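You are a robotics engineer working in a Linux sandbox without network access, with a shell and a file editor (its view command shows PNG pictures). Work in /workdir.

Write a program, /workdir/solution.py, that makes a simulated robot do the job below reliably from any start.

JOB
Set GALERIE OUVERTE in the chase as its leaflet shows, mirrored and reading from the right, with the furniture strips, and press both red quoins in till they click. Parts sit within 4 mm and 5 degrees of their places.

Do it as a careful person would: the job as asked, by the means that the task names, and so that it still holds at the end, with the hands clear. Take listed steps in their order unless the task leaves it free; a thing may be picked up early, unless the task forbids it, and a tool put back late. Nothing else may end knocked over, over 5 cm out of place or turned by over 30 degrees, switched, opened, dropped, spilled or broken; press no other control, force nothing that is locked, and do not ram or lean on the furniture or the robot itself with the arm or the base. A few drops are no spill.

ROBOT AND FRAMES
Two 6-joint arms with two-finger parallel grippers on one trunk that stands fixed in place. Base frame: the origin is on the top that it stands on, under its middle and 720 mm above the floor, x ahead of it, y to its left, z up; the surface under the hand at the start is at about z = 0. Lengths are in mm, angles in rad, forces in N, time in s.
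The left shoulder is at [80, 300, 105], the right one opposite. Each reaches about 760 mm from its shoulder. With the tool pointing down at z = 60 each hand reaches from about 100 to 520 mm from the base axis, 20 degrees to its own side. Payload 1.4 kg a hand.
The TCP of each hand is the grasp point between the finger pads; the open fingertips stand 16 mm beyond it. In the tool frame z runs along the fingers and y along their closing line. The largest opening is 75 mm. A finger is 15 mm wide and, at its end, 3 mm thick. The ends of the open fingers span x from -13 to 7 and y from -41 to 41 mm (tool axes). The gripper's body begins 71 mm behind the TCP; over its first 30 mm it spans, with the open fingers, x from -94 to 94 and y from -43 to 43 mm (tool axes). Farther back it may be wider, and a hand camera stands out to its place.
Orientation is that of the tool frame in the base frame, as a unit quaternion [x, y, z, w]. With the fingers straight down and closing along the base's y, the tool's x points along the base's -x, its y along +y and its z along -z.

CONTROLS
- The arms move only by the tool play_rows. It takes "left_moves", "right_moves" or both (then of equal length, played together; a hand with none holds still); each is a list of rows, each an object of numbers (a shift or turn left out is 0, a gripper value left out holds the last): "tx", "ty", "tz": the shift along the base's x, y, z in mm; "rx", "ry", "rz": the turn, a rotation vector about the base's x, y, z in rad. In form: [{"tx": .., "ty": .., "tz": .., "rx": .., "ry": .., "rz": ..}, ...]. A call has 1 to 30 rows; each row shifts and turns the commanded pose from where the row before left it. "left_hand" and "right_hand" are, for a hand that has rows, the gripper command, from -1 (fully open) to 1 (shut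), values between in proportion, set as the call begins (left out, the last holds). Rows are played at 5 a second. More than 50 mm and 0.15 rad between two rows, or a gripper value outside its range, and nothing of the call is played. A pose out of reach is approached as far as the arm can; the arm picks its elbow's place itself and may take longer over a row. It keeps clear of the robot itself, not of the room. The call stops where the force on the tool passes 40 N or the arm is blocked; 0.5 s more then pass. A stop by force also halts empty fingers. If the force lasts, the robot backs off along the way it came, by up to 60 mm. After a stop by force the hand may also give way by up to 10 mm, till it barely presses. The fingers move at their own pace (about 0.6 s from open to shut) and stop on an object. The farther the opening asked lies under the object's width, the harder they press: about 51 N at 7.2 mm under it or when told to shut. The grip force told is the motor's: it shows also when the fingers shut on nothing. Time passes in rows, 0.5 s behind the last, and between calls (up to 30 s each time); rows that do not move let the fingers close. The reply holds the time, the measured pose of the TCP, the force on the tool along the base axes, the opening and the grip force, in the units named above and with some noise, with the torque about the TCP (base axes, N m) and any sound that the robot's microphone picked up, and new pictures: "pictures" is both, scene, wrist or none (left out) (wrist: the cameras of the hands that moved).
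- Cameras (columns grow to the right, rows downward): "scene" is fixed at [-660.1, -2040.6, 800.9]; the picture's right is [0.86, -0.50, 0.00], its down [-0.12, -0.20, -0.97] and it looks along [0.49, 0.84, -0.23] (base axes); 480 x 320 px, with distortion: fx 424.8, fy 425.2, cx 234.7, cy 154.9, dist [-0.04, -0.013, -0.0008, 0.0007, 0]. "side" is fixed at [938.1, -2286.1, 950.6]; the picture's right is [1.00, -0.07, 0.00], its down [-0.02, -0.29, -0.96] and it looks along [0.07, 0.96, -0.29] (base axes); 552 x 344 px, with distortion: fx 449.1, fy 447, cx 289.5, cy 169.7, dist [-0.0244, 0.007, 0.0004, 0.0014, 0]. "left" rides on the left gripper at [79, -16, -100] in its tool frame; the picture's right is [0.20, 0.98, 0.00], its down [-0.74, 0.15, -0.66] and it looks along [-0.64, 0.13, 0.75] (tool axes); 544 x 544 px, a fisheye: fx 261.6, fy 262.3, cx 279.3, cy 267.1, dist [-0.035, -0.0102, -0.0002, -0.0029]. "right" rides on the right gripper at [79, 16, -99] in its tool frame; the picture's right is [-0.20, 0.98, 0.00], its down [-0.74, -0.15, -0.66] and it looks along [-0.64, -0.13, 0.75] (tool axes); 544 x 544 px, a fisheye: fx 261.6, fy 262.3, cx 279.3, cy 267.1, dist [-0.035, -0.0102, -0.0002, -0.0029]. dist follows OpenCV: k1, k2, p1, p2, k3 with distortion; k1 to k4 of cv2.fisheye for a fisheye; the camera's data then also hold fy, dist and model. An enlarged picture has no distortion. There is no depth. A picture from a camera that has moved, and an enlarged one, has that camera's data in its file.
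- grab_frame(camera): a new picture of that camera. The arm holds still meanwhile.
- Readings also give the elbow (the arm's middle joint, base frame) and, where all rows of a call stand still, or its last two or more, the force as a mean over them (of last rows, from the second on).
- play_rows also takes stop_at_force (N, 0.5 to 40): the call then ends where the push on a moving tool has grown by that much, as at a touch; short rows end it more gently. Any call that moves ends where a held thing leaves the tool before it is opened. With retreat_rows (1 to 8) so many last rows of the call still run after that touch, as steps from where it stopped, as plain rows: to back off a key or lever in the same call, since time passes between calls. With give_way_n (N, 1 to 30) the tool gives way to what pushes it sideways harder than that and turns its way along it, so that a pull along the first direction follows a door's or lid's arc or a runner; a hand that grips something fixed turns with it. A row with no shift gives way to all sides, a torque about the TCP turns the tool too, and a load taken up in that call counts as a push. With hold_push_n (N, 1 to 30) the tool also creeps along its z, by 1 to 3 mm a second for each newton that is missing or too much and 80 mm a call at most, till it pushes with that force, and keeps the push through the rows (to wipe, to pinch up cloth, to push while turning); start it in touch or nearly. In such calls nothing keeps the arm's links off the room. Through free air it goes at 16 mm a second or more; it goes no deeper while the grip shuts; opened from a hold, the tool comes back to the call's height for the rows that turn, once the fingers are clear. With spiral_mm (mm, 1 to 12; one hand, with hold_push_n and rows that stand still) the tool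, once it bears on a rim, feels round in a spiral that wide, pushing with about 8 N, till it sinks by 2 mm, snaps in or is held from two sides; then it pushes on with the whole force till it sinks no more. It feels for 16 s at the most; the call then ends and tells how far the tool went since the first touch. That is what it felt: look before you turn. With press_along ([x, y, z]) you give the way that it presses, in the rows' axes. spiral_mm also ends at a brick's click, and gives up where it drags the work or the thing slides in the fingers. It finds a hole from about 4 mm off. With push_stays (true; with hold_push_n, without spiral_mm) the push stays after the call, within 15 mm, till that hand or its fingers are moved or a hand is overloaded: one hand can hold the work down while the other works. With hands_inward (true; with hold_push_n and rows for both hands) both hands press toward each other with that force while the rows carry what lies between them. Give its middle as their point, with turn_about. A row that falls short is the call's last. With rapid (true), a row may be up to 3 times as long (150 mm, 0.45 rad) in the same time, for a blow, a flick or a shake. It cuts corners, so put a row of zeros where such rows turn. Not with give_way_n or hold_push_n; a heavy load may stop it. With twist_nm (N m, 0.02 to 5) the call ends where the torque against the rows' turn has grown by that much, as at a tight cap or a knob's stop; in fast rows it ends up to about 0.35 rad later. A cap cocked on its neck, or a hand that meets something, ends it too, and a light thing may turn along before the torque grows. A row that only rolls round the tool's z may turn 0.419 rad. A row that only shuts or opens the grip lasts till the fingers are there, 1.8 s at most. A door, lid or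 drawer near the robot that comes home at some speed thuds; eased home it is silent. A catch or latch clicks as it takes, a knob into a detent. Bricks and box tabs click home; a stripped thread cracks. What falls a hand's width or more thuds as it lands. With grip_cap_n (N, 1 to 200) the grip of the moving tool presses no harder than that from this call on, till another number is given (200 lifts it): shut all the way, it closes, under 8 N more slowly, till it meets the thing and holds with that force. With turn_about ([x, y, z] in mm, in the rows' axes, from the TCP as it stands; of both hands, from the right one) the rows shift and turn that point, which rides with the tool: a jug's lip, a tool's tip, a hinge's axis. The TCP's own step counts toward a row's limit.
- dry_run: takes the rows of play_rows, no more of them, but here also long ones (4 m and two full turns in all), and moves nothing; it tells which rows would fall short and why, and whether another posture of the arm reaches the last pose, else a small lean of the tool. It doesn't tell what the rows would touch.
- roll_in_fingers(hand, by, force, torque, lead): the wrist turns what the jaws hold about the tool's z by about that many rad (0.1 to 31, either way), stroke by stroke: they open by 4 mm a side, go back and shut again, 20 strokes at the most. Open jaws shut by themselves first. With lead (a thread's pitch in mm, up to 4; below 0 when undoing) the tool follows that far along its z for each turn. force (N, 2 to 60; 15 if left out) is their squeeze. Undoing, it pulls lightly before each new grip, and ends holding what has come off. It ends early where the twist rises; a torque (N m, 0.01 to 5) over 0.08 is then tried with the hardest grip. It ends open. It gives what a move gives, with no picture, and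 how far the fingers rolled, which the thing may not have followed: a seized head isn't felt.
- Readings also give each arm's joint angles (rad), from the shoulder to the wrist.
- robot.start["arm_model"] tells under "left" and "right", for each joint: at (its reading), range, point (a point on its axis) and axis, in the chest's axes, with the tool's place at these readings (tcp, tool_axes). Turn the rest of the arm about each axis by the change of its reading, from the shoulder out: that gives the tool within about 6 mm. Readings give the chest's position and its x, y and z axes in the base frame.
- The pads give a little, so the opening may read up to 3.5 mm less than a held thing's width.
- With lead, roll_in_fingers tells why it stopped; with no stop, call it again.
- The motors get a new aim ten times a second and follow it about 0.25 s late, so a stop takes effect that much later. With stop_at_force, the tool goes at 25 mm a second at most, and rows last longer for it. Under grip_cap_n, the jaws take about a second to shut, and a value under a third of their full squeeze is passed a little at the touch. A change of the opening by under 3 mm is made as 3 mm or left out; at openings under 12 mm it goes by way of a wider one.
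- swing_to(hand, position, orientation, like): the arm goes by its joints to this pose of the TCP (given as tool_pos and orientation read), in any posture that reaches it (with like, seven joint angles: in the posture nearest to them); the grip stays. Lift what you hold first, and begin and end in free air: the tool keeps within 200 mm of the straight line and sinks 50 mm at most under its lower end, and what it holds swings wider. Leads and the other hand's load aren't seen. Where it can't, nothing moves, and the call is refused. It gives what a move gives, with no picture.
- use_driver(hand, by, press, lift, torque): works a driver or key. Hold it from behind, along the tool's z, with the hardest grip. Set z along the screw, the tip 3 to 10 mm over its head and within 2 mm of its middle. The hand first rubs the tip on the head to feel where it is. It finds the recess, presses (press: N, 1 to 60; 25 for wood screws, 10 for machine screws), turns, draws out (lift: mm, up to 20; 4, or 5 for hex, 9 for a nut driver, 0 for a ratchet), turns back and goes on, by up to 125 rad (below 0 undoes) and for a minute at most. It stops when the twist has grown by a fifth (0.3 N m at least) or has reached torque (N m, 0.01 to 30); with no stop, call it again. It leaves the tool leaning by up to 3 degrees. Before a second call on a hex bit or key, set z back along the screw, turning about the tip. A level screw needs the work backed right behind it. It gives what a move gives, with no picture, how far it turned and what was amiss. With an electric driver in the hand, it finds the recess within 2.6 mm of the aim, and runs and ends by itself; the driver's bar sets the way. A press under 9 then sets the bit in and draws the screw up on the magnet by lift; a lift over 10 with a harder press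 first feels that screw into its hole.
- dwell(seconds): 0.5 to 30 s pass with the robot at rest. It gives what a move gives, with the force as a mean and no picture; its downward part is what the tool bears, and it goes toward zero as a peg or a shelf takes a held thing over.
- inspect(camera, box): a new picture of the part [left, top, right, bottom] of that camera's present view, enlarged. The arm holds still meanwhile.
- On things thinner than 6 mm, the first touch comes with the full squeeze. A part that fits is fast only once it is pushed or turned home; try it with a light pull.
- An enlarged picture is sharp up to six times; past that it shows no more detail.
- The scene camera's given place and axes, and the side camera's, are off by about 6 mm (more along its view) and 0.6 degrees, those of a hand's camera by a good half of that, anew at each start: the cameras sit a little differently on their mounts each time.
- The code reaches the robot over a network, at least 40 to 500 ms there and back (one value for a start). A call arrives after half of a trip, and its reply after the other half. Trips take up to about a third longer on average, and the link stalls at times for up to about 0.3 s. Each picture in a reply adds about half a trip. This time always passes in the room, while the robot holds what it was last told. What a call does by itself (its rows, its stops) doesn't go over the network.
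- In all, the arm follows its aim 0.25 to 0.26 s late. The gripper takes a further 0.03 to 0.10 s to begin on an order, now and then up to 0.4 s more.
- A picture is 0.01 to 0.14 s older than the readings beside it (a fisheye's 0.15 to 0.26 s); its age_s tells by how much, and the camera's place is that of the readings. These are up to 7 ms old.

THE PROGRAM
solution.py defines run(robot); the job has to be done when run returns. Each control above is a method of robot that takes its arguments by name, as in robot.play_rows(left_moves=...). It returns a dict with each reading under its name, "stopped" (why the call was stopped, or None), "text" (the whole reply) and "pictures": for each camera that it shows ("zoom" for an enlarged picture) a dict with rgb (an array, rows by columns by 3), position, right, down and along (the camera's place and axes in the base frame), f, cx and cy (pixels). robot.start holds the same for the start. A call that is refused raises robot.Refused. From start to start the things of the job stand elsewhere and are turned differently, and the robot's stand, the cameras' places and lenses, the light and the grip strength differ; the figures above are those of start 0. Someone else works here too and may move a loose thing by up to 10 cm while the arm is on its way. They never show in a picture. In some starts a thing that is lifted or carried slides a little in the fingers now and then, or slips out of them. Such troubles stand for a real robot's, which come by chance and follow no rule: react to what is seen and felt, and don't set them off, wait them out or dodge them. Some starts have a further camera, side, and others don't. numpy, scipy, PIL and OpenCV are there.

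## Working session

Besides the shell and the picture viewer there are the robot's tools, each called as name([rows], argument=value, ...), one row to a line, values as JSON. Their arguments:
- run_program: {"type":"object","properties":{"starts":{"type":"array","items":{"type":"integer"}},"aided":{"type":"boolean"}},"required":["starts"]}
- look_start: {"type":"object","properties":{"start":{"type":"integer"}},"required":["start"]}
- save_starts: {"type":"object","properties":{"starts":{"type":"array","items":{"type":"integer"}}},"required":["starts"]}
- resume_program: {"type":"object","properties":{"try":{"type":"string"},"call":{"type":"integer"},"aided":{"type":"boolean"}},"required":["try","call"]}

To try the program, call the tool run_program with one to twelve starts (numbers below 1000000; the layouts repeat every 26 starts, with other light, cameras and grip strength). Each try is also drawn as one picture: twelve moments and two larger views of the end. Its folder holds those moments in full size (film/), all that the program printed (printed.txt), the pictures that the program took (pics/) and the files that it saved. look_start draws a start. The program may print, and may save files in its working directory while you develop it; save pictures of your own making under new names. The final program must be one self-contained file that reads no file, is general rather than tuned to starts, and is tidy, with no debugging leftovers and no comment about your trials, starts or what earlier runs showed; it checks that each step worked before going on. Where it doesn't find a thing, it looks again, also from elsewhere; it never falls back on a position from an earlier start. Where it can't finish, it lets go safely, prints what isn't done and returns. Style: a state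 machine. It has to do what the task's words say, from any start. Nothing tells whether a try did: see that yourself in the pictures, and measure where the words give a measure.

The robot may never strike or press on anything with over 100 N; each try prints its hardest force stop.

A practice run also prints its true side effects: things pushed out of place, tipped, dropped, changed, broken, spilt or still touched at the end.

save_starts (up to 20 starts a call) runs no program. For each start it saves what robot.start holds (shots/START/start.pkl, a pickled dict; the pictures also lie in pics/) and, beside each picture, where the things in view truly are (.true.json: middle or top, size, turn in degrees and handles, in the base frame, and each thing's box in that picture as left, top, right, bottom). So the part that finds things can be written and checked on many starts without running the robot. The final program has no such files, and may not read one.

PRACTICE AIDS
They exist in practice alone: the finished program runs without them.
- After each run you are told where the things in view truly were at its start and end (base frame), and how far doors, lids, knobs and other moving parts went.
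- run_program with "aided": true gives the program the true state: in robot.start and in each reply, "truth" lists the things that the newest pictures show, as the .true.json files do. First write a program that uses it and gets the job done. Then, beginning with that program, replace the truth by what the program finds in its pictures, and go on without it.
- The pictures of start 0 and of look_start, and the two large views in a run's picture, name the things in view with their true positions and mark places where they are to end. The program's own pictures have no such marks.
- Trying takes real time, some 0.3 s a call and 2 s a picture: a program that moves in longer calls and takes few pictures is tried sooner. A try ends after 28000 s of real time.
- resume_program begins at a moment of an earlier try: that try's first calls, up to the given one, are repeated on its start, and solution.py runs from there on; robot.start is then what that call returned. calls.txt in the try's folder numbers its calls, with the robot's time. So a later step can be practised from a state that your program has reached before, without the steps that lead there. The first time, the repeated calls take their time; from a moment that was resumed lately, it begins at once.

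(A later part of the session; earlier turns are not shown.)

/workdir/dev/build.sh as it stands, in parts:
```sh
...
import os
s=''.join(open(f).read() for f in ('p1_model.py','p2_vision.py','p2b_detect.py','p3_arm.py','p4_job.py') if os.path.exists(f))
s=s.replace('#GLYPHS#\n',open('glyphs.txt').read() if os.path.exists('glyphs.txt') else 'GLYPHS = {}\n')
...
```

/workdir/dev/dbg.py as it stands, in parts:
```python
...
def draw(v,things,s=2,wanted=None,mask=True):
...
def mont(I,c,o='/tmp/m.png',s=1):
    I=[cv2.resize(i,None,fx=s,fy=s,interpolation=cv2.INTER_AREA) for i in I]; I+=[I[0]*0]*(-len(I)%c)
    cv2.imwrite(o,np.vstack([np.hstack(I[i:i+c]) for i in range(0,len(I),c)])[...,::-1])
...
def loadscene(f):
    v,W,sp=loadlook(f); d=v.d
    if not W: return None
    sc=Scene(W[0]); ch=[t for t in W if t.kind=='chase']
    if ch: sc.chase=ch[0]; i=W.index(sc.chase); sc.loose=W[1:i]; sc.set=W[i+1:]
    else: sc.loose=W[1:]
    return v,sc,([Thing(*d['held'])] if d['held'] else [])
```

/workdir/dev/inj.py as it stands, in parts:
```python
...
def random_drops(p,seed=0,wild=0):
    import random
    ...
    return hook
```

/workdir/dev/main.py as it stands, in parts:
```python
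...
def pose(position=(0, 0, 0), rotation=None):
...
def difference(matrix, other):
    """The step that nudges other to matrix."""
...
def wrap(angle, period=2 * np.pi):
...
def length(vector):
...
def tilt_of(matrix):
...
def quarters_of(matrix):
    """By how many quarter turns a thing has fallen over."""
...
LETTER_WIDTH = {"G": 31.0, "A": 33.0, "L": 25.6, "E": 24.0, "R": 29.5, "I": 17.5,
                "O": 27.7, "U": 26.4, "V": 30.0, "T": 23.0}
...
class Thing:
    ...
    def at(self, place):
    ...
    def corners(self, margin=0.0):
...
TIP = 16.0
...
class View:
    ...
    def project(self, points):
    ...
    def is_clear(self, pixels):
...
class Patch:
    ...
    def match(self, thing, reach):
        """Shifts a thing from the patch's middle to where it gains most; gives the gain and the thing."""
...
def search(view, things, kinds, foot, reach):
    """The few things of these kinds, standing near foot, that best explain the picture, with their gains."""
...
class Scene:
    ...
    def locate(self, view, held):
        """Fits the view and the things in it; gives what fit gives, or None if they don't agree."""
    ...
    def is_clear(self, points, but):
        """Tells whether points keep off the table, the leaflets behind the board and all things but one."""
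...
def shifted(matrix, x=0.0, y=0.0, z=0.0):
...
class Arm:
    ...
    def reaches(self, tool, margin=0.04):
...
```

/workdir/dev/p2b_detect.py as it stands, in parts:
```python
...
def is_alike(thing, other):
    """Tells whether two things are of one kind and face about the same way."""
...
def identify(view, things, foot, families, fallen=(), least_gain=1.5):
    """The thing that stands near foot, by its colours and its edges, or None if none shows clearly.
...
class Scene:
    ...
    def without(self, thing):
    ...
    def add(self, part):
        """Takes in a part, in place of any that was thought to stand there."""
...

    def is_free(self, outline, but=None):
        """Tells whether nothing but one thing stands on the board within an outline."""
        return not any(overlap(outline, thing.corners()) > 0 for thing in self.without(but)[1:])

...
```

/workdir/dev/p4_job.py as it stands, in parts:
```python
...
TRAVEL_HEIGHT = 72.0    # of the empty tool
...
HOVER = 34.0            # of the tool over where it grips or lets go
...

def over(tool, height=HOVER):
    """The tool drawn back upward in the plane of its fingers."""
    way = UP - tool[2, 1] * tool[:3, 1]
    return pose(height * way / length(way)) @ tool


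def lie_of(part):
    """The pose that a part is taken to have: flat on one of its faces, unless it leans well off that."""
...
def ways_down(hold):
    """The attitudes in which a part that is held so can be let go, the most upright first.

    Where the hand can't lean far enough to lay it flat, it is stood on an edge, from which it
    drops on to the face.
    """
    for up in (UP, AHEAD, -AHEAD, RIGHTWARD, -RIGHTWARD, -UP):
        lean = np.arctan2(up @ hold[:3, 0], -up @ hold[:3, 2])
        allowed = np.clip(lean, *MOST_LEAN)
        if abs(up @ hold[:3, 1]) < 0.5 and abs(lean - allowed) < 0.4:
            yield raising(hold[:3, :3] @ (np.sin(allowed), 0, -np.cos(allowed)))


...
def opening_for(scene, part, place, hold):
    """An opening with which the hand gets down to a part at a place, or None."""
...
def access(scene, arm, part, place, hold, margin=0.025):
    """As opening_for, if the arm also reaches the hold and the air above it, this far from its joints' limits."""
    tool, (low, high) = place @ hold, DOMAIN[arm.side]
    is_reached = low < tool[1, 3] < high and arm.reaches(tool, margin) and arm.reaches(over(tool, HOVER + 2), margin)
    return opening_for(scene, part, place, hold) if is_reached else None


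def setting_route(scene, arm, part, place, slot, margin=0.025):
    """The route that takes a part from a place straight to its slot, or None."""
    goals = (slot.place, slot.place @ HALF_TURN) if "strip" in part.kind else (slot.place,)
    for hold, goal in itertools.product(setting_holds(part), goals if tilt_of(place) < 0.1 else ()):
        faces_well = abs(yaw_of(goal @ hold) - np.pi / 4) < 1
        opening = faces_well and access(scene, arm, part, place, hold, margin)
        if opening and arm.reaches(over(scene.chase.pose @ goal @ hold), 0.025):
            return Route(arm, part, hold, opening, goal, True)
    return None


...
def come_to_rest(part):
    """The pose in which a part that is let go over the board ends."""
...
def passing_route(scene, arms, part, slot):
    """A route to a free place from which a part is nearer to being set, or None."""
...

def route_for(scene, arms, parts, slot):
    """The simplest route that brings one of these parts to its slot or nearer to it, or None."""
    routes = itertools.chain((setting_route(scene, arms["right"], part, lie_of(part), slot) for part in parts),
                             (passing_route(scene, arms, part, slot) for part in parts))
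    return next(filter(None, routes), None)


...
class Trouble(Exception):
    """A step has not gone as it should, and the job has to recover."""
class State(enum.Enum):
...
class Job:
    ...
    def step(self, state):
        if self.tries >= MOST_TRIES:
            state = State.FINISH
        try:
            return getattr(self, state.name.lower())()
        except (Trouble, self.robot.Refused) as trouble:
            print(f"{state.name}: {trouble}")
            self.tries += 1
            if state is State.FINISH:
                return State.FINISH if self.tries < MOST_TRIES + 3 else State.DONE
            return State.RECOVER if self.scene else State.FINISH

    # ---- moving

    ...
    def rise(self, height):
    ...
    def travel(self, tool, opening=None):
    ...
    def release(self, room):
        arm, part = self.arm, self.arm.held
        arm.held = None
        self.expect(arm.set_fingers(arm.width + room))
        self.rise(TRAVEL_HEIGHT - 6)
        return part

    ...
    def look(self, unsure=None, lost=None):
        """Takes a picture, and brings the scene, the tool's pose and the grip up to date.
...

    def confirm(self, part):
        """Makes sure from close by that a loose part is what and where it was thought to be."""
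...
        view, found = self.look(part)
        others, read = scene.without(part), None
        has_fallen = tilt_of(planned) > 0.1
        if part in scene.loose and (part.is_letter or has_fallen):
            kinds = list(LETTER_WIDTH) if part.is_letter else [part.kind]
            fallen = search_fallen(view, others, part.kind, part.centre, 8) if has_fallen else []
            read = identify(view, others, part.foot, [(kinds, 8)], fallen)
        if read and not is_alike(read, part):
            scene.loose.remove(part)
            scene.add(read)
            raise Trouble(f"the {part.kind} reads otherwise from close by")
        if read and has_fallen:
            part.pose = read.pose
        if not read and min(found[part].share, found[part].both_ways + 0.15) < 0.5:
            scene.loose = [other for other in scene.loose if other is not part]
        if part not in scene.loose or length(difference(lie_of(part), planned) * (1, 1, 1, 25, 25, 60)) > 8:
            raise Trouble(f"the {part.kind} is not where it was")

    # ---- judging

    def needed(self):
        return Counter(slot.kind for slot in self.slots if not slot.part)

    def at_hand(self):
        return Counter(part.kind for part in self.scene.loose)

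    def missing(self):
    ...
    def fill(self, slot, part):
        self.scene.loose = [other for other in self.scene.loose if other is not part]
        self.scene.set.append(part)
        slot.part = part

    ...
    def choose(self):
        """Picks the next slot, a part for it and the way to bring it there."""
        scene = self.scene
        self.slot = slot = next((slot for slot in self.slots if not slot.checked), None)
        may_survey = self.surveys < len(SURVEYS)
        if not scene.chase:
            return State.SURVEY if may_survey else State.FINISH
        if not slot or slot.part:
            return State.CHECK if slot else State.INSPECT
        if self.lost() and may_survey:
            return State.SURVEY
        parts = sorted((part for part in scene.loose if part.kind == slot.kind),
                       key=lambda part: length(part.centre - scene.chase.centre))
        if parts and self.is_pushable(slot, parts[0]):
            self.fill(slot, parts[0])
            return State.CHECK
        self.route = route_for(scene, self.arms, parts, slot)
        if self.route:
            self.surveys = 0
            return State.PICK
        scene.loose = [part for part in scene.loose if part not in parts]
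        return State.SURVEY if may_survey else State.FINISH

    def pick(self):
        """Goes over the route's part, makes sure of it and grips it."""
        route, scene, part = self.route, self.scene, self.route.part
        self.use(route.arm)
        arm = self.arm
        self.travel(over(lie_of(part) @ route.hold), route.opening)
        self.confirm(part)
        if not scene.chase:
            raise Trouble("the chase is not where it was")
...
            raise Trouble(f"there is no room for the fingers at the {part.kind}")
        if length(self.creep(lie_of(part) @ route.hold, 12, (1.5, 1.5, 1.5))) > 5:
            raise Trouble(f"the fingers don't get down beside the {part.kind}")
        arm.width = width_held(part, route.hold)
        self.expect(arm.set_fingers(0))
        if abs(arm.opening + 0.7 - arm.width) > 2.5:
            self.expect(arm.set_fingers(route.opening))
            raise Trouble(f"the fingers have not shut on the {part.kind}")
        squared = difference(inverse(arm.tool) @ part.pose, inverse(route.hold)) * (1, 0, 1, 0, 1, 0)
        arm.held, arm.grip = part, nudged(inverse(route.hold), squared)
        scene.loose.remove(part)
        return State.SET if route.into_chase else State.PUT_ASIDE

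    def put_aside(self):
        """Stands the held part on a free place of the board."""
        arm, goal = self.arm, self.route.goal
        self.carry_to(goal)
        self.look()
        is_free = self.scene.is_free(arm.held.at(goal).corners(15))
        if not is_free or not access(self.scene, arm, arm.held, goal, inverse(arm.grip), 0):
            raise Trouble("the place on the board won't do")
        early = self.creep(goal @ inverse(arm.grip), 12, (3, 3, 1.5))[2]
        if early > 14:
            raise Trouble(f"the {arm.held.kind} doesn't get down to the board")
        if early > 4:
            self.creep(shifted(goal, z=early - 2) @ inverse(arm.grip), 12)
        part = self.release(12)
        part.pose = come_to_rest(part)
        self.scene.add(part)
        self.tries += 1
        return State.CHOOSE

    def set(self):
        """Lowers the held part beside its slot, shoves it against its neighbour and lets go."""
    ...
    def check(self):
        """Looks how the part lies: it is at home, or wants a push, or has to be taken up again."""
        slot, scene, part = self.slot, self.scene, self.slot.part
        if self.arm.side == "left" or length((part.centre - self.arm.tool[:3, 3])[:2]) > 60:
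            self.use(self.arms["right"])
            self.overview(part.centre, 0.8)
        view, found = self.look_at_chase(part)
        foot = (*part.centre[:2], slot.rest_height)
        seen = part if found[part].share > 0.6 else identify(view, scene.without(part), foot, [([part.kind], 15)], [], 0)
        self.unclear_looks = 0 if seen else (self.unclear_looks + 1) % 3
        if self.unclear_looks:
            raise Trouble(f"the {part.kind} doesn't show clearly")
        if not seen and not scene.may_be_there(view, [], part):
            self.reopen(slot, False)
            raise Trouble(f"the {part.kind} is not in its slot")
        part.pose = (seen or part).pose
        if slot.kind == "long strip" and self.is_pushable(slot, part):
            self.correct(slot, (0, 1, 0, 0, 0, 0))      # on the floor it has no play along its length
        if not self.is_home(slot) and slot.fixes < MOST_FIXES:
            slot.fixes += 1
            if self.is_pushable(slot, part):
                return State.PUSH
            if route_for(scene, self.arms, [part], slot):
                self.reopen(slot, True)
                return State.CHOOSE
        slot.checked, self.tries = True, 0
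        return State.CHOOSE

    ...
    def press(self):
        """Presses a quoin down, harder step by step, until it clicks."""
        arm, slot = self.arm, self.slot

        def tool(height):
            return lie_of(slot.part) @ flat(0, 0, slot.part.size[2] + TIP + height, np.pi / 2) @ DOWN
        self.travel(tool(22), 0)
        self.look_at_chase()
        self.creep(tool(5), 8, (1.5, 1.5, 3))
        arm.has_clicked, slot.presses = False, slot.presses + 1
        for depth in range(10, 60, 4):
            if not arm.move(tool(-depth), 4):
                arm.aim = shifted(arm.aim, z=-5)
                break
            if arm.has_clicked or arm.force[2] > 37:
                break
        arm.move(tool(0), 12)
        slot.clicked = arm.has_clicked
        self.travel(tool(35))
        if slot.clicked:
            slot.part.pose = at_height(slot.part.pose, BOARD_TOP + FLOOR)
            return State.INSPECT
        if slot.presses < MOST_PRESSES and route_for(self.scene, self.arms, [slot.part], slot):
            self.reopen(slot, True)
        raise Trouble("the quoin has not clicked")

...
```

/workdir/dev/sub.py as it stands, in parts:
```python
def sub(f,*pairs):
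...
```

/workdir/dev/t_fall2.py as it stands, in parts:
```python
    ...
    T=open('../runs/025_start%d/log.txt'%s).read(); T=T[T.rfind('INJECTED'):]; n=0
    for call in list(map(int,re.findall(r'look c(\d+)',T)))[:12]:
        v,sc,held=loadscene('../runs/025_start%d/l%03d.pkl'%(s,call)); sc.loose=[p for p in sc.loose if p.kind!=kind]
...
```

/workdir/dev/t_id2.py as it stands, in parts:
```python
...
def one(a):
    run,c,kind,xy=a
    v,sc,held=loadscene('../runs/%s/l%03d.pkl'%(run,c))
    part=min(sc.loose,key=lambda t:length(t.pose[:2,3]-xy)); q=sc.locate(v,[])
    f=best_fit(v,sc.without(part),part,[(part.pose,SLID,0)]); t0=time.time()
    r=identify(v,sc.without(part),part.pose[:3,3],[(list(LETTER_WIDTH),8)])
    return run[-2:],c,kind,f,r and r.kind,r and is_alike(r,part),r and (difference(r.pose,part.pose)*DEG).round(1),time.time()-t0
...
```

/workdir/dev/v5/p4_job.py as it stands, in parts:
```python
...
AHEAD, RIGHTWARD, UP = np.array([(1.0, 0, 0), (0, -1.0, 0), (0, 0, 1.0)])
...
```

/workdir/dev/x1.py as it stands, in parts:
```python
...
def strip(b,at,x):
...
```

```bash
cd /workdir/dev && python3 - <<'EOF'
from sub import sub
s=open('p4_job.py').read()
a=s.index('    def confirm(self, part):'); b=s.index('    # ---- judging')
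s=s[:a]+'''    def confirm(self, part):
        """Makes sure from close by that a loose part is what and where it was thought to be."""
        scene, planned = self.scene, lie_of(part)
        view, found = self.look(part)
        if part in scene.loose and tilt_of(planned) < 0.1:
            read = part.is_letter and identify(view, scene.without(part), part.foot, [(list(LETTER_WIDTH), 8)])
            if read and not is_alike(read, part):
                scene.forget(part)
                scene.add(read)
                raise Trouble(f"what was taken for the {part.kind} reads otherwise")
            if not read and min(found[part].share, found[part].both_ways + 0.15) < 0.5:
                scene.forget(part)
        if part not in scene.loose or length(difference(lie_of(part), planned) * (1, 1, 1, 0, 0, 60)) > 8:
            raise Trouble(f"the {part.kind} is not where it was")

'''+s[b:]
open('p4_job.py','w').write(s)
sub('p2b_detect.py',
('''    def is_free(self''','''    def forget(self, part):
        self.loose = [other for other in self.loose if other is not part]

    def is_free(self'''))
sub('p4_job.py',
('''        self.scene.loose = [other for other in self.scene.loose if other is not part]
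        self.scene.set.append''','''        self.scene.forget(part)
        self.scene.set.append'''),
('(UP, AHEAD, -AHEAD, RIGHTWARD, -RIGHTWARD, -UP)','(UP, RIGHTWARD, -RIGHTWARD, AHEAD, -AHEAD, -UP)'),
('''def route_for(scene, arms, parts, slot):
    """The simplest route that brings one of these parts to its slot or nearer to it, or None."""
    routes = itertools.chain((setting_route(scene, arms["right"], part, lie_of(part), slot) for part in parts),
                             (passing_route(scene, arms, part, slot) for part in parts))
    return next(filter(None, routes), None)
''','''def route_for(scene, arms, part, slot):
    """A route that brings a part to its slot, else one that brings it nearer, or None."""
    return setting_route(scene, arms["right"], part, lie_of(part), slot) or passing_route(scene, arms, part, slot)
'''),
('self.route = route_for(scene, self.arms, parts, slot)','self.route = next(filter(None, (route_for(scene, self.arms, part, slot) for part in parts)), None)'),
('route_for(scene, self.arms, [part], slot)','route_for(scene, self.arms, part, slot)'),
('route_for(self.scene, self.arms, [slot.part], slot)','route_for(self.scene, self.arms, slot.part, slot)'),
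('''def over(tool, height=HOVER):
    """The tool drawn back upward in the plane of its fingers."""
    way = UP - tool[2, 1] * tool[:3, 1]
    return pose(height * way / length(way)) @ tool
''','''def hover_over(part, place, hold):
    """The tool's pose for a hold, drawn back upward in the plane of the fingers till they clear the part."""
    tool, top = place @ hold, part.at(place).corners()[:, 2].max()
    way = UP - tool[2, 1] * tool[:3, 1]
    return pose(max(HOVER, top + TIP + 14 - tool[2, 3]) * way / way[2]) @ tool
'''),
('''    is_reached = low < tool[1, 3] < high and arm.reaches(tool, margin) and arm.reaches(over(tool, HOVER + 2), margin)
    return opening_for(scene, part, place, hold) if is_reached else None
''','''    way = (tool, shifted(hover_over(part, place, hold), z=2))
    is_reached = low < tool[1, 3] < high and all(arm.reaches(each, margin) for each in way)
    return opening_for(scene, part, place, hold) if is_reached else None
'''),
('arm.reaches(over(scene.chase.pose @ goal @ hold), 0.025)','arm.reaches(hover_over(part, scene.chase.pose @ goal, hold), 0.025)'),
('self.travel(over(lie_of(part) @ route.hold), route.opening)','self.travel(hover_over(part, lie_of(part), route.hold), route.opening)'),
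('''        self.rise(TRAVEL_HEIGHT - 6)
        return part''','''        self.rise(max(TRAVEL_HEIGHT - 6, part.corners()[:, 2].max() + TIP + 12))
        return part'''),
('''        if not opening_for(scene, part, lie_of(part), route.hold):
            raise Trouble(f"there is no room for the fingers at the {part.kind}")
        if length(''','''        if not opening_for(scene, part, lie_of(part), route.hold):
            raise Trouble(f"there is no room for the fingers at the {part.kind}")
        scene.forget(part)
        if length('''),
('''        scene.loose.remove(part)
        return State.SET''','''        return State.SET'''),
('''        part.pose = come_to_rest(part)
        self.scene.add(part)
        self.tries += 1
''','''        self.tries += 1
        if quarters_of(goal):
            return State.RECOVER
        part.pose = come_to_rest(part)
        self.scene.add(part)
'''))
EOF
./build.sh; python3 t_plan.py 1 5; cat > ../solution.py <<'EOF'
import sys
sys.path.insert(0,'/workdir/dev')
import wrap,inj
def run(robot): wrap.run(robot,upto=6,hook=inj.random_drops(0.55,1,1))
EOF
```

```text
1 [296.0, -156.0, 20.0] INSPECT 2.5s [l 327,15,89] short G [l 326,40,45] A L E R [r 259,-385,0] I E long  O [l 326,40,45] U [l 251,38,-45] V [l 301,39,45] E [l 251,38,45] R T [l 301,39,45] E [l 377,16,45] long  quoin quoin
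5 [292.0, -121.0, 20.0] INSPECT 2.4s [l 320,50,89] short G [l 319,75,45] A L E R I E long  O [l 319,75,45] U [l 244,73,-45] V [l 294,74,45] E [l 244,73,45] R T [l 294,74,45] E [l 370,52,45] long  quoin quoin
```

run_program(starts=[11,13,14,15])

```text
start 11: the program ran to its end; ended at 890 s after 453 calls; force stops 0; side effects: none; picture: runs/027_start11/film.png
truly, at the start (base frame, mm): iron chase middle [292.0, -124.0, 20.0], turned -88.0 degrees; letter g block middle [239.0, -355.0, 24.0], turned -91.0 degrees; letter a block middle [302.0, 242.0, 24.0], turned -88.0 degrees; letter l block middle [319.0, -353.0, 24.0], turned -85.0 degrees; letter e block middle [399.0, -351.0, 24.0], turned -89.0 degrees; letter r block middle [222.0, 240.0, 24.0], turned -86.0 degrees; letter i block middle [241.0, -415.0, 24.0], turned -90.0 degrees; letter e block middle [380.0, 309.0, 24.0], turned -87.0 degrees; long furniture strip middle [421.0, 90.0, 20.0], turned -88.0 degrees; letter o block middle [317.0, -293.0, 24.0], turned -90.0 degrees; letter u block middle [382.0, 244.0, 24.0], turned -87.0 degrees; letter v block middle [220.0, 305.0, 24.0], turned -91.0 degrees; letter e block middle [300.0, 307.0, 24.0], turned -88.0 degrees; letter r block middle [397.0, -291.0, 24.0], turned -85.0 degrees; letter t block middle [237.0, -295.0, 24.0], turned -89.0 degrees; letter e block middle [321.0, -413.0, 24.0], turned -86.0 degrees
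truly, at the end (base frame, mm): iron chase middle [292.0, -124.0, 20.0], turned -89.0 degrees; letter g block middle [340.0, -193.0, 27.0], turned -89.0 degrees; letter a block middle [341.0, -161.0, 27.0], turned -89.0 degrees; letter l block middle [340.0, -132.0, 27.0], turned -89.0 degrees; letter e block middle [339.0, -107.0, 27.0], turned -89.0 degrees; letter r block middle [222.0, 240.0, 24.0], turned -86.0 degrees; letter i block middle [243.0, -417.0, 24.0], turned -90.0 degrees; long furniture strip middle [421.0, 90.0, 20.0], turned -88.0 degrees; letter o block middle [317.0, -293.0, 24.0], turned -90.0 degrees; letter u block middle [382.0, 244.0, 24.0], turned -87.0 degrees; letter v block middle [220.0, 305.0, 24.0], turned -91.0 degrees; letter e block middle [300.0, 307.0, 24.0], turned -88.0 degrees; letter r block middle [339.0, -80.0, 27.0], turned -89.0 degrees; letter t block middle [237.0, -295.0, 24.0], turned -89.0 degrees; letter e block middle [335.0, -414.0, 24.0], turned -85.0 degrees; long furniture strip middle [429.0, -140.0, 20.0], turned -88.0 degrees
['part 7 (I) is not set', 'part 8 (E) is not set', 'part 9 (long strip) is not set'] t 890

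start 13: the program ran to its end; ended at 1181 s after 531 calls; force stops 0; side effects: none; picture: runs/027_start13/film.png
truly, at the start (base frame, mm): iron chase middle [297.0, -119.0, 20.0], turned -88.0 degrees; letter g block middle [243.0, -351.0, 24.0], turned -91.0 degrees; letter a block middle [306.0, 246.0, 24.0], turned -88.0 degrees; letter l block middle [323.0, -349.0, 24.0], turned -85.0 degrees; letter e block middle [403.0, -346.0, 24.0], turned -89.0 degrees; letter r block middle [226.0, 244.0, 24.0], turned -86.0 degrees; letter i block middle [245.0, -411.0, 24.0], turned -90.0 degrees; letter e block middle [384.0, 313.0, 24.0], turned -87.0 degrees; long furniture strip middle [425.0, 94.0, 20.0], turned -88.0 degrees; letter o block middle [321.0, -289.0, 24.0], turned -90.0 degrees; letter u block middle [386.0, 248.0, 24.0], turned -87.0 degrees; letter v block middle [224.0, 309.0, 24.0], turned -91.0 degrees; letter e block middle [304.0, 311.0, 24.0], turned -88.0 degrees; letter r block middle [401.0, -287.0, 24.0], turned -85.0 degrees; letter t block middle [241.0, -291.0, 24.0], turned -89.0 degrees; letter e block middle [325.0, -409.0, 24.0], turned -86.0 degrees
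truly, at the end (base frame, mm): iron chase middle [297.0, -120.0, 20.0], turned -88.0 degrees; letter g block middle [346.0, -188.0, 27.0], turned -88.0 degrees; letter a block middle [346.0, -156.0, 27.0], turned -88.0 degrees; letter l block middle [345.0, -127.0, 27.0], turned -88.0 degrees; letter e block middle [344.0, -102.0, 27.0], turned -88.0 degrees; letter r block middle [343.0, -75.0, 27.0], turned -88.0 degrees; letter i block middle [245.0, -411.0, 24.0], turned -90.0 degrees; letter e block middle [384.0, 313.0, 24.0], turned -87.0 degrees; long furniture strip middle [425.0, 94.0, 20.0], turned -88.0 degrees; letter o block middle [321.0, -289.0, 24.0], turned -90.0 degrees; letter u block middle [386.0, 248.0, 24.0], turned -87.0 degrees; letter v block middle [224.0, 309.0, 24.0], turned -91.0 degrees; letter e block middle [332.0, 299.0, 24.0], turned -93.0 degrees; letter r block middle [418.0, -211.0, 35.0], turned -88.0 degrees; letter t block middle [241.0, -291.0, 24.0], turned -89.0 degrees; letter e block middle [325.0, -409.0, 24.0], turned -86.0 degrees
['part 7 (I) is not set', 'part 8 (E) is not set', 'part 9 (long strip) is not set'] t 1181

start 14: the program ran to its end; ended at 686 s after 420 calls; force stops 0; side effects: none; picture: runs/027_start14/film.png
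truly, at the start (base frame, mm): iron chase middle [291.0, -143.0, 20.0], turned -90.0 degrees; letter g block middle [232.0, -373.0, 24.0], turned -93.0 degrees; letter a block middle [309.0, 222.0, 24.0], turned -90.0 degrees; letter l block middle [312.0, -373.0, 24.0], turned -87.0 degrees; letter e block middle [392.0, -372.0, 24.0], turned -91.0 degrees; letter r block middle [229.0, 222.0, 24.0], turned -88.0 degrees; letter i block middle [232.0, -433.0, 24.0], turned -92.0 degrees; letter e block middle [389.0, 288.0, 24.0], turned -89.0 degrees; long furniture strip middle [425.0, 68.0, 20.0], turned -90.0 degrees; letter o block middle [311.0, -313.0, 24.0], turned -92.0 degrees; letter u block middle [389.0, 223.0, 24.0], turned -89.0 degrees; letter v block middle [229.0, 287.0, 24.0], turned -93.0 degrees; letter e block middle [309.0, 287.0, 24.0], turned -90.0 degrees; letter r block middle [391.0, -312.0, 24.0], turned -87.0 degrees; letter t block middle [231.0, -313.0, 24.0], turned -91.0 degrees; letter e block middle [312.0, -433.0, 24.0], turned -88.0 degrees
truly, at the end (base frame, mm): iron chase middle [291.0, -143.0, 20.0], turned -90.0 degrees; letter g block middle [339.0, -212.0, 27.0], turned -90.0 degrees; letter a block middle [338.0, -180.0, 27.0], turned -90.0 degrees; letter l block middle [339.0, -151.0, 27.0], turned -90.0 degrees; letter e block middle [338.0, -126.0, 27.0], turned -90.0 degrees; letter r block middle [229.0, 222.0, 24.0], turned -88.0 degrees; letter i block middle [232.0, -433.0, 24.0], turned -92.0 degrees; letter e block middle [389.0, 288.0, 24.0], turned -89.0 degrees; long furniture strip middle [425.0, 68.0, 20.0], turned -90.0 degrees; letter o block middle [309.0, -321.0, 24.0], turned -94.0 degrees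; letter u block middle [389.0, 223.0, 24.0], turned -89.0 degrees; letter v block middle [229.0, 287.0, 24.0], turned -93.0 degrees; letter e block middle [309.0, 287.0, 24.0], turned -90.0 degrees; letter r block middle [475.0, -149.0, 33.0], turned 179.0 degrees; letter t block middle [259.0, -325.0, 24.0], turned -95.0 degrees; letter e block middle [315.0, -436.0, 24.0], turned -88.0 degrees
['part 6 (R) is not set', 'part 7 (I) is not set', 'part 8 (E) is not set'] t 686

start 15: the program ran to its end; ended at 364 s after 222 calls; force stops 0; side effects: none; picture: runs/027_start15/film.png
truly, at the start (base frame, mm): iron chase middle [293.0, -127.0, 20.0], turned -91.0 degrees; letter g block middle [230.0, -356.0, 24.0], turned -94.0 degrees; letter a block middle [317.0, 238.0, 24.0], turned -91.0 degrees; letter l block middle [310.0, -357.0, 24.0], turned -88.0 degrees; letter e block middle [390.0, -358.0, 24.0], turned -92.0 degrees; letter r block middle [237.0, 239.0, 24.0], turned -89.0 degrees; letter i block middle [229.0, -416.0, 24.0], turned -93.0 degrees; letter e block middle [398.0, 302.0, 24.0], turned -90.0 degrees; long furniture strip middle [430.0, 82.0, 20.0], turned -91.0 degrees; letter o block middle [311.0, -297.0, 24.0], turned -93.0 degrees; letter u block middle [397.0, 237.0, 24.0], turned -90.0 degrees; letter v block middle [238.0, 304.0, 24.0], turned -94.0 degrees; letter e block middle [318.0, 303.0, 24.0], turned -91.0 degrees; letter r block middle [391.0, -298.0, 24.0], turned -88.0 degrees; letter t block middle [231.0, -296.0, 24.0], turned -92.0 degrees; letter e block middle [309.0, -417.0, 24.0], turned -89.0 degrees
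truly, at the end (base frame, mm): iron chase middle [293.0, -127.0, 20.0], turned -91.0 degrees; letter g block middle [340.0, -197.0, 27.0], turned -91.0 degrees; letter a block middle [340.0, -165.0, 27.0], turned -91.0 degrees; letter l block middle [341.0, -136.0, 27.0], turned -91.0 degrees; letter e block middle [341.0, -111.0, 27.0], turned -91.0 degrees; letter r block middle [275.0, 160.0, 24.0], turned -89.0 degrees; letter i block middle [229.0, -416.0, 24.0], turned -93.0 degrees; letter e block middle [398.0, 302.0, 24.0], turned -90.0 degrees; long furniture strip middle [430.0, 82.0, 20.0], turned -91.0 degrees; letter o block middle [311.0, -297.0, 24.0], turned -93.0 degrees; letter u block middle [397.0, 237.0, 24.0], turned -90.0 degrees; letter v block middle [238.0, 304.0, 24.0], turned -94.0 degrees; letter e block middle [318.0, 303.0, 24.0], turned -91.0 degrees; letter r block middle [341.0, -84.0, 27.0], turned -91.0 degrees; letter t block middle [231.0, -296.0, 24.0], turned -92.0 degrees; letter e block middle [309.0, -417.0, 24.0], turned -89.0 degrees
['part 7 (I) is not set', 'part 8 (E) is not set', 'part 9 (long strip) is not set'] t 364
```

```bash
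cd /workdir && cat > dev/dig2.sh <<'EOF'
#!/bin/bash
# compact story of a run
for d in "$@"; do echo "=== $d"; python3 - /workdir/runs/$d/log.txt <<'PY'
import sys,re
T=open(sys.argv[1]).read(); T=T[T.index('== CHOOSE'):]; o=[]; c=''
for l in T.split('\n'):
    l=re.sub(r'\s+',' ',l).strip()
    m=re.match(r'== (\w+) c(\d+)',l)
    if m: c=m[2]
    if l.startswith('route'):
        m=re.match(r'route (\w)\w+ (.*?) \[.*lean (\S+) tilt (\S+) (\S+)',l)
        o.append('%s:%s%s%s'%(m[1],m[2][:5],'' if m[4]=='0.0>0.0' else ' '+m[4],'=>\n' if m[5]=='chase' else '~'))
    elif l.startswith('INJ'): o.append('DROP')
    elif l.startswith('NEW'): o.append('+'+re.sub(r'\. |\.\]|\[ ?',' ',l[4:].split('up')[0])+('' if re.search(r' 1\. ?\]$',l) else l.split('up')[1].replace('. ',' ')))
    elif l.startswith('GONE'): o.append('-'+l[5:].split('[')[0])
    elif l.startswith('== SURVEY'): o.append('SURV'+c)
    elif l.startswith('!!'): o.append(l[:60])
    elif re.match(r'[A-Z_]+: ',l) and 'slipped' not in l: o.append('{c%s %s}'%(c,l))
    elif l.startswith('RESULT'): o.append(l[:50])
print(re.sub(r' +',' ',' '.join(o)))
PY
done
EOF
dev/dig2.sh 027_start1{1,3,4,5}
```

```text
=== 027_start11
SURV21 +quoin 469 -291 21 1 +short strip 471 208 20 1 l:short~ DROP +short strip 460 171 20 19 l:short 0.1>0.0~ {c47 PICK: the short strip is not where it was} +short strip 460 173 24 21 l:short 0.1>0.0~ r:short=>
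 r:G=>
 DROP SURV101 SURV118 SURV136 +G 257 -383 27 9 [0 1 0.] r:G 1.6>0.3~ DROP +G 235 -345 23 -7 r:G=>
 l:A~ DROP +A 316 124 24 1 l:A~ DROP +A 307 81 24 21 r:A~ r:A=>
 r:L=>
 DROP +L 334 -167 49 1 r:L=>
 DROP +L 335 -127 22 -3 r:E=>
 r:R=>
 DROP {c299 SET: the R has slid in the fingers} DROP SURV310 +R 403 -218 37 31 [-0.3 -0.2 -0.9] r:R 2.7>1.9~ SURV326 +R 384 -305 27 -68 [ 0 -1 0.] r:R 1.6>0.3~ {c332 PICK: the fingers don't get down beside the R} +R 384 -304 27 -76 [ 0 1 -0.] r:R 1.6>0.3~ {c343 PICK: the fingers don't get down beside the R} +R 384 -303 26 177 [ 0.1 0.1 -1 ] r:R 3.0>1.9~ {c354 PICK: the fingers don't get down beside the R} +R 378 -305 25 -91 [ 1 0.1 -0 ] r:R 1.6>0.3~ {c365 PICK: the fingers don't get down beside the R} SURV376 +R 379 -305 27 32 [-0 1 -0.] r:R 1.6>0.3~ {c378 PICK: the fingers don't get down beside the R} +R 379 -303 24 -1 [ 0.1 -0.1 -1 ] r:R 3.0>1.9~ !! call 390 play_rows STOPPED None ['right hand out of reach {c389 PICK: a pose was out of reach} r:R 3.0>1.9~ +R 381 -301 27 -17 [-0 -1 -0.] r:R 1.6>0.3~ r:R=>
 -E RESULT ['part 7 (I) is not set', 'part 8 (E) is no
=== 027_start13
SURV22 +quoin 474 -291 21 1 +short strip 473 208 20 1 l:short~ r:short=>
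 r:G=>
 l:A~ +E 334 291 23 -3 -E r:A=>
 DROP +A 315 -45 30 155 [-0.1 1 0.2] r:A 1.4>1.6~ SURV133 +A 319 75 28 50 [-0 1 -0.] r:A 1.6>1.6~ !! call 151 play_rows STOPPED None ['right hand out of reach {c149 PUT_ASIDE: a pose was out of reach} +A 302 43 28 180 [-0 1 -0.] r:A 1.6>1.6~ !! call 172 play_rows STOPPED None ['right hand out of reach {c171 RECOVER: a pose was out of reach} !! call 173 play_rows STOPPED None ['right hand out of reach {c172 RECOVER: a pose was out of reach} +A 304 66 29 -113 [-0 1 -0.] r:A 1.6>0.3~ !! call 176 play_rows STOPPED None ['right hand out of reach {c175 PICK: a pose was out of reach} !! call 177 play_rows STOPPED None ['right hand out of reach {c176 RECOVER: a pose was out of reach} r:A 1.6>0.3~ !! call 180 play_rows STOPPED None ['right hand out of reach {c179 PICK: a pose was out of reach} r:A 1.6>0.3~ !! call 183 play_rows STOPPED None ['right hand out of reach {c182 PICK: a pose was out of reach} r:A 1.6>0.3~ !! call 192 play_rows STOPPED None ['right hand out of reach {c190 PUT_ASIDE: a pose was out of reach} r:A~ r:A=>
 r:L=>
 r:E=>
 r:R=>
 DROP SURV289 +R 422 -221 26 -33 [-0.6 -0.6 -0.6] l:R~ DROP SURV307 SURV325 SURV343 +R 407 -198 62 -99 [ 0.5 0.7 -0.5] r:R 2.1>1.9~ -R {c350 PICK: the R is not where it was} SURV354 SURV371 SURV389 +R 406 -197 63 -98 [ 0.5 0.7 -0.5] r:R 2.1>1.8~ -R {c396 PICK: the R is not where it was} SURV400 SURV417 SURV435 +R 237 247 27 175 [-0 1 0.] l:R 1.6>1.6~ SURV464 +R 302 69 27 129 [-0 1 0.] l:R 1.6>0.3~ r:R=>
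 {c490 PICK: what was taken for the R reads otherwise} l:R~ r:R=>
 RESULT ['part 7 (I) is not set', 'part 8 (E) is no
=== 027_start14
SURV22 +quoin 468 -310 21 0 +short strip 478 190 20 0 l:short~ DROP +short strip 341 45 20 -81 l:short~ DROP +short strip 335 38 20 -86 l:short~ r:short=>
 r:G=>
 -T l:A~ DROP +A 269 98 23 -33 l:A~ r:A=>
 r:L=>
 DROP +L 339 -288 24 -38 +T 265 -323 23 -5 r:L=>
 DROP +L 284 -158 36 -35 [ 1 -0 -0.] -O r:L 1.6>0.3~ +O 316 -320 24 -5 r:L~ r:L=>
 r:E=>
 DROP SURV255 +E 359 -302 24 25 [ 0 -1 -0.] r:E 1.6>1.6~ +R 398 -323 24 33 -R SURV275 +E 382 -395 24 132 [ 0 1 -0.] r:E 1.6>0.3~ r:E=>
 r:R~ DROP +R 399 -333 24 25 r:R=>
 DROP +R 407 -183 33 4 [-1 0 -0.] r:R 1.6>1.6~ +R 479 -147 33 -91 [-1 -0 -0.] r:R 1.6>0.3~ !! call 358 play_rows STOPPED None ['right hand out of reach {c357 PICK: a pose was out of reach} r:R 1.6>0.3~ !! call 361 play_rows STOPPED None ['right hand out of reach {c360 PICK: a pose was out of reach} r:R 1.6>0.3~ !! call 364 play_rows STOPPED None ['right hand out of reach {c363 PICK: a pose was out of reach} r:R 1.6>0.3~ !! call 367 play_rows STOPPED None ['right hand out of reach {c366 PICK: a pose was out of reach} r:R 1.6>0.3~ !! call 370 play_rows STOPPED None ['right hand out of reach {c369 PICK: a pose was out of reach} r:R 1.6>0.3~ !! call 373 play_rows STOPPED None ['right hand out of reach {c372 PICK: a pose was out of reach} r:R 1.6>0.3~ !! call 376 play_rows STOPPED None ['right hand out of reach {c375 PICK: a pose was out of reach} r:R 1.6>0.3~ !! call 379 play_rows STOPPED None ['right hand out of reach {c378 PICK: a pose was out of reach} r:R 1.6>0.3~ !! call 382 play_rows STOPPED None ['right hand out of reach {c381 PICK: a pose was out of reach} r:R 1.6>0.3~ !! call 385 play_rows STOPPED None ['right hand out of reach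 {c384 PICK: a pose was out of reach} r:R 1.6>0.3~ !! call 388 play_rows STOPPED None ['right hand out of reach {c387 PICK: a pose was out of reach} r:R 1.6>0.3~ !! call 391 play_rows STOPPED None ['right hand out of reach {c390 PICK: a pose was out of reach} r:R 1.6>0.3~ !! call 394 play_rows STOPPED None ['right hand out of reach {c393 PICK: a pose was out of reach} r:R 1.6>0.3~ !! call 397 play_rows STOPPED None ['right hand out of reach {c396 PICK: a pose was out of reach} r:R 1.6>0.3~ !! call 400 play_rows STOPPED None ['right hand out of reach {c399 PICK: a pose was out of reach} r:R 1.6>0.3~ !! call 403 play_rows STOPPED None ['right hand out of reach {c402 PICK: a pose was out of reach} r:R 1.6>0.3~ !! call 406 play_rows STOPPED None ['right hand out of reach {c405 PICK: a pose was out of reach} r:R 1.6>0.3~ !! call 409 play_rows STOPPED None ['right hand out of reach {c408 PICK: a pose was out of reach} r:R 1.6>0.3~ !! call 412 play_rows STOPPED None ['right hand out of reach {c411 PICK: a pose was out of reach} r:R 1.6>0.3~ !! call 415 play_rows STOPPED None ['right hand out of reach {c414 PICK: a pose was out of reach} r:R 1.6>0.3~ !! call 418 play_rows STOPPED None ['right hand out of reach {c417 PICK: a pose was out of reach} RESULT ['part 6 (R) is not set', 'part 7 (I) is no
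=== 027_start15
l:short~ DROP +short strip 337 45 20 -93 r:short=>
 DROP +short strip 327 -149 31 80 r:short 0.1>0.0=>
 {c57 SET: the short strip has slid in the fingers} r:short=>
 +quoin 461 -300 21 -1 r:G=>
 l:A~ r:A=>
 DROP +A 321 -46 27 5 r:A=>
 r:L=>
 r:E=>
 r:R=>
 RESULT ['part 7 (I) is not set', 'part 8 (E) is no
```

```bash
cd /workdir && grep -A3 -m2 "call 358" runs/027_start14/log.txt | cut -c1-260; grep -B3 -A1 -m1 "call 358" runs/027_start14/log.txt | cut -c1-200; grep -E "call (151|172|176|192) " -A1 runs/027_start13/log.txt | cut -c1-230; cd dev; cat > crops.py <<'EOF'
from dbg import *
import re
def crops(run,lo,hi,c,n=8,dmax=330):
    I=[]; T=open('../runs/%s/log.txt'%run).read()
    for k in [int(x) for x in re.findall(r'look c(\d+)',T) if lo<=int(x)<=hi]:
        v,sc,held=loadscene('../runs/%s/l%03d.pkl'%(run,k)); sc.locate(v,[]); px=v.project(np.array([c],float))
        if not v.is_clear(px)[0] or length(v.eye-c)>dmax: continue
        u=3*(543-px[0]).astype(int); im=draw(v,sc.things,3,None,False); im=cv2.copyMakeBorder(im,130,130,130,130,0)
        im=im[u[1]:u[1]+260,u[0]:u[0]+260].copy(); cv2.putText(im,str(k),(5,20),0,.7,(255,255,0),2); I.append(im)
    return I[:n]
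EOF
python3 -c "
from crops import *
mont(crops('027_start11',95,140,(257,-383,27),6)+crops('027_start11',322,400,(381,-303,27),12)+crops('027_start13',285,420,(418,-211,35),6),6)"
```

```text
   !! call 358 play_rows STOPPED None ['right hand out of reach, approached as far as the arm can: row 2 (row 2: joint 4 at its end (1 is at the shoulder); short by 2.0 mm and 0.14 rad)']
    travel c358(1) r err [ -0.9   9.4  14.4 -28.4 -29.   80.2] aim-rd [0. 0. 0.] F [-3.1 -1.4 -0.2] w 51.5
PICK: a pose was out of reach
== RECOVER c358 t614 ('R', 5)
== CHOOSE c357 t609 
   route right R [ 479. -136.] toolyaw -91 open 52 lean 0.55 tilt 1.6>0.3 ('aside', array([ 480., -149.]), 90) 0.1s
== PICK c357 t609 ('R', 5)
   !! call 358 play_rows STOPPED None ['right hand out of reach, approached as far as the arm can: row 2 (row 2: joint 4 at its end (1 is at the shoulder); short by 2.0 mm and 0.14 rad)']
    travel c358(1) r err [ -0.9   9.4  14.4 -28.4 -29.   80.2] aim-rd [0. 0. 0.] F [-3.1 -1.4 -0.2] w 51.5
   !! call 151 play_rows STOPPED None ['right hand out of reach, approached as far as the arm can: row 6 (row 6: joint 4 at its end (1 is at the shoulder); short by 2.0 mm and 0.14 rad)']
    travel c151(1) r err [  -7.4    2.4    1.1   -0.7   -0.6 -137.8] aim-rd [0. 0. 0.] F [-4.2 -4.6 -1.9] w 41.4
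--
   !! call 172 play_rows STOPPED None ['right hand out of reach, approached as far as the arm can: row 3 (row 3: joint 4 at its end (1 is at the shoulder); short by 2.0 mm and 0.052 rad)']
    travel c172(1) r err [ -1.1  -0.8 -33.3  -9.8  -3.2 116.2] aim-rd [0. 0. 0.] F [-2.3 -4.5 -0.6] w 75.0
--
   !! call 176 play_rows STOPPED None ['right hand out of reach, approached as far as the arm can: row 3 (row 3: joint 4 at its end (1 is at the shoulder); short by 1.0 mm and 0.087 rad)']
    travel c176(1) r err [ -7.4   3.3  35.2   9.8 -41.3 127.5] aim-rd [0. 0. 0.] F [ 7.9 13.1  4.9] w 63.9
--
   !! call 192 play_rows STOPPED None ['right hand out of reach, approached as far as the arm can: row 3 (row 3: joint 4 at its end (1 is at the shoulder); short by 1.0 mm and 0.105 rad)']
    travel c192(1) r err [   4.4   -5.4    1.1  -72.6   54.4 -139.9] aim-rd [0. 0. 0.] F [-2.  -3.  -1.3] w 41.4
```

View /tmp/m.png

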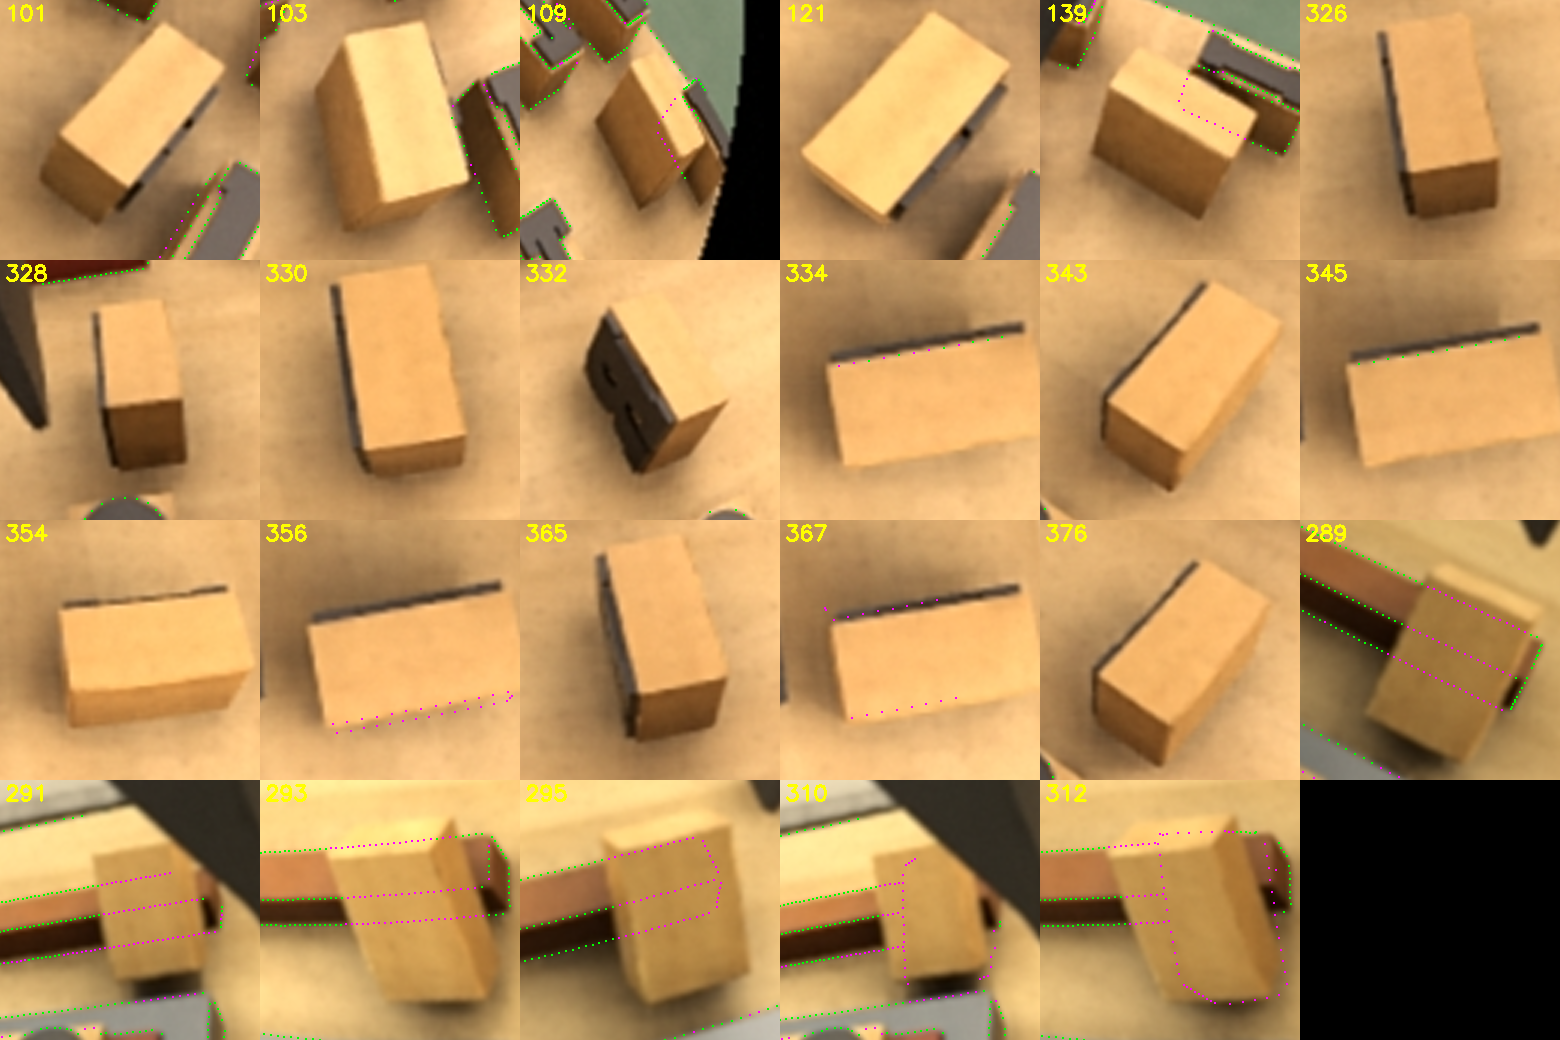

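```bash
cd /workdir && awk '/== CHOOSE c332/,/== PICK c354/' runs/027_start11/log.txt | cut -c1-170 | head -32; awk '/== CHOOSE c149/,/call 151/' runs/027_start13/log.txt | cut -c1-170;  grep -B14 "call 151" runs/027_start13/log.txt | grep -E "route" | cut -c1-170
```

```text
== CHOOSE c332 t659 
   route right R [ 384. -316.] toolyaw 89 open 64 lean 0.55 tilt 1.6>0.3 ('aside', array([ 382., -307.]), 0) 0.1s
== PICK c332 t659 ('R', 5)
    travel c333(1) r err [-0.8  0.6 -1.1 -0.1  0.1 -0.6] aim-rd [ 0.7 -0.5  1. ] F [ 1.1  1.1 -0.2] w 64.0
  look c334 n 843 0.96 innov [-0.  -0.4 -0.7 -0.3 -0.2 -0.3] 0.2s low: []
     unsure R [12.  1.  1.] [ 0.   0.6  0.  -0.   0.  -0.5]
    creep  c340(6) r err [ 0.7  0.2  6.8  0.2 -0.1  0.2] aim-rd [ -4.8  -1.7 -13.8] F [-0.6  0.1  7.2] w 64.0
PICK: the fingers don't get down beside the R
== RECOVER c340 t676 ('R', 5)
    travel c342(1) r err [ 0.6  1.4 -0.7 -0.1  0.   0.3] aim-rd [-0.5 -1.3  0.6] F [2.6 0.5 1.1] w 75.0
  look c343 n 1434 0.92 innov [-0.3  0.5  0.4 -0.   0.3  0.2] 4.7s low: []
     NEW R [ 384. -304.   27.] -76 up [ 0.  1. -0.]
== CHOOSE c343 t681 
   route right R [ 384. -316.] toolyaw 89 open 64 lean 0.55 tilt 1.6>0.3 ('aside', array([ 382., -300.]), 0) 0.1s
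== PICK c343 t681 ('R', 5)
    travel c344(1) r err [ 1.1 -0.   2.   0.2 -0.2 -0.3] aim-rd [-1.   0.1 -1.8] F [ 0.3  0.  -0.1] w 64.0
  look c345 n 850 0.95 innov [ 0.2 -0.3 -0.2 -0.4 -0.4 -0.3] 0.2s low: []
     unsure R [12.  1.  1.] [ 0.   0.5  0.  -0.   0.  -0.2]
    creep  c351(6) r err [ 1.8  0.   7.2  0.2 -0.6  0.1] aim-rd [ -8.8  -2.  -14.2] F [ 1.4 -0.5  7.8] w 64.0
PICK: the fingers don't get down beside the R
== RECOVER c351 t697 ('R', 5)
    travel c353(1) r err [ 1.8  0.7 -1.3 -0.3 -0.  -0.2] aim-rd [-1.6 -0.7  1.1] F [1.9 0.8 0.5] w 75.0
  look c354 n 1149 0.97 innov [-0.   0.2 -0.3  0.1  0.4  0.2] 4.5s low: []
     NEW R [ 384. -303.   26.] 177 up [ 0.1  0.1 -1. ]
== CHOOSE c354 t701 
   route right R [ 383. -302.] toolyaw 88 open 64 lean 0.55 tilt 3.0>1.9 ('aside', array([ 382., -315.]), -180) 0.1s
== PICK c354 t701 ('R', 5)
   route right A [327.  67.] toolyaw -41 open 64 lean 0.00 tilt 1.6>1.6 ('aside', array([319.,  77.]), 45) 0.2s
```

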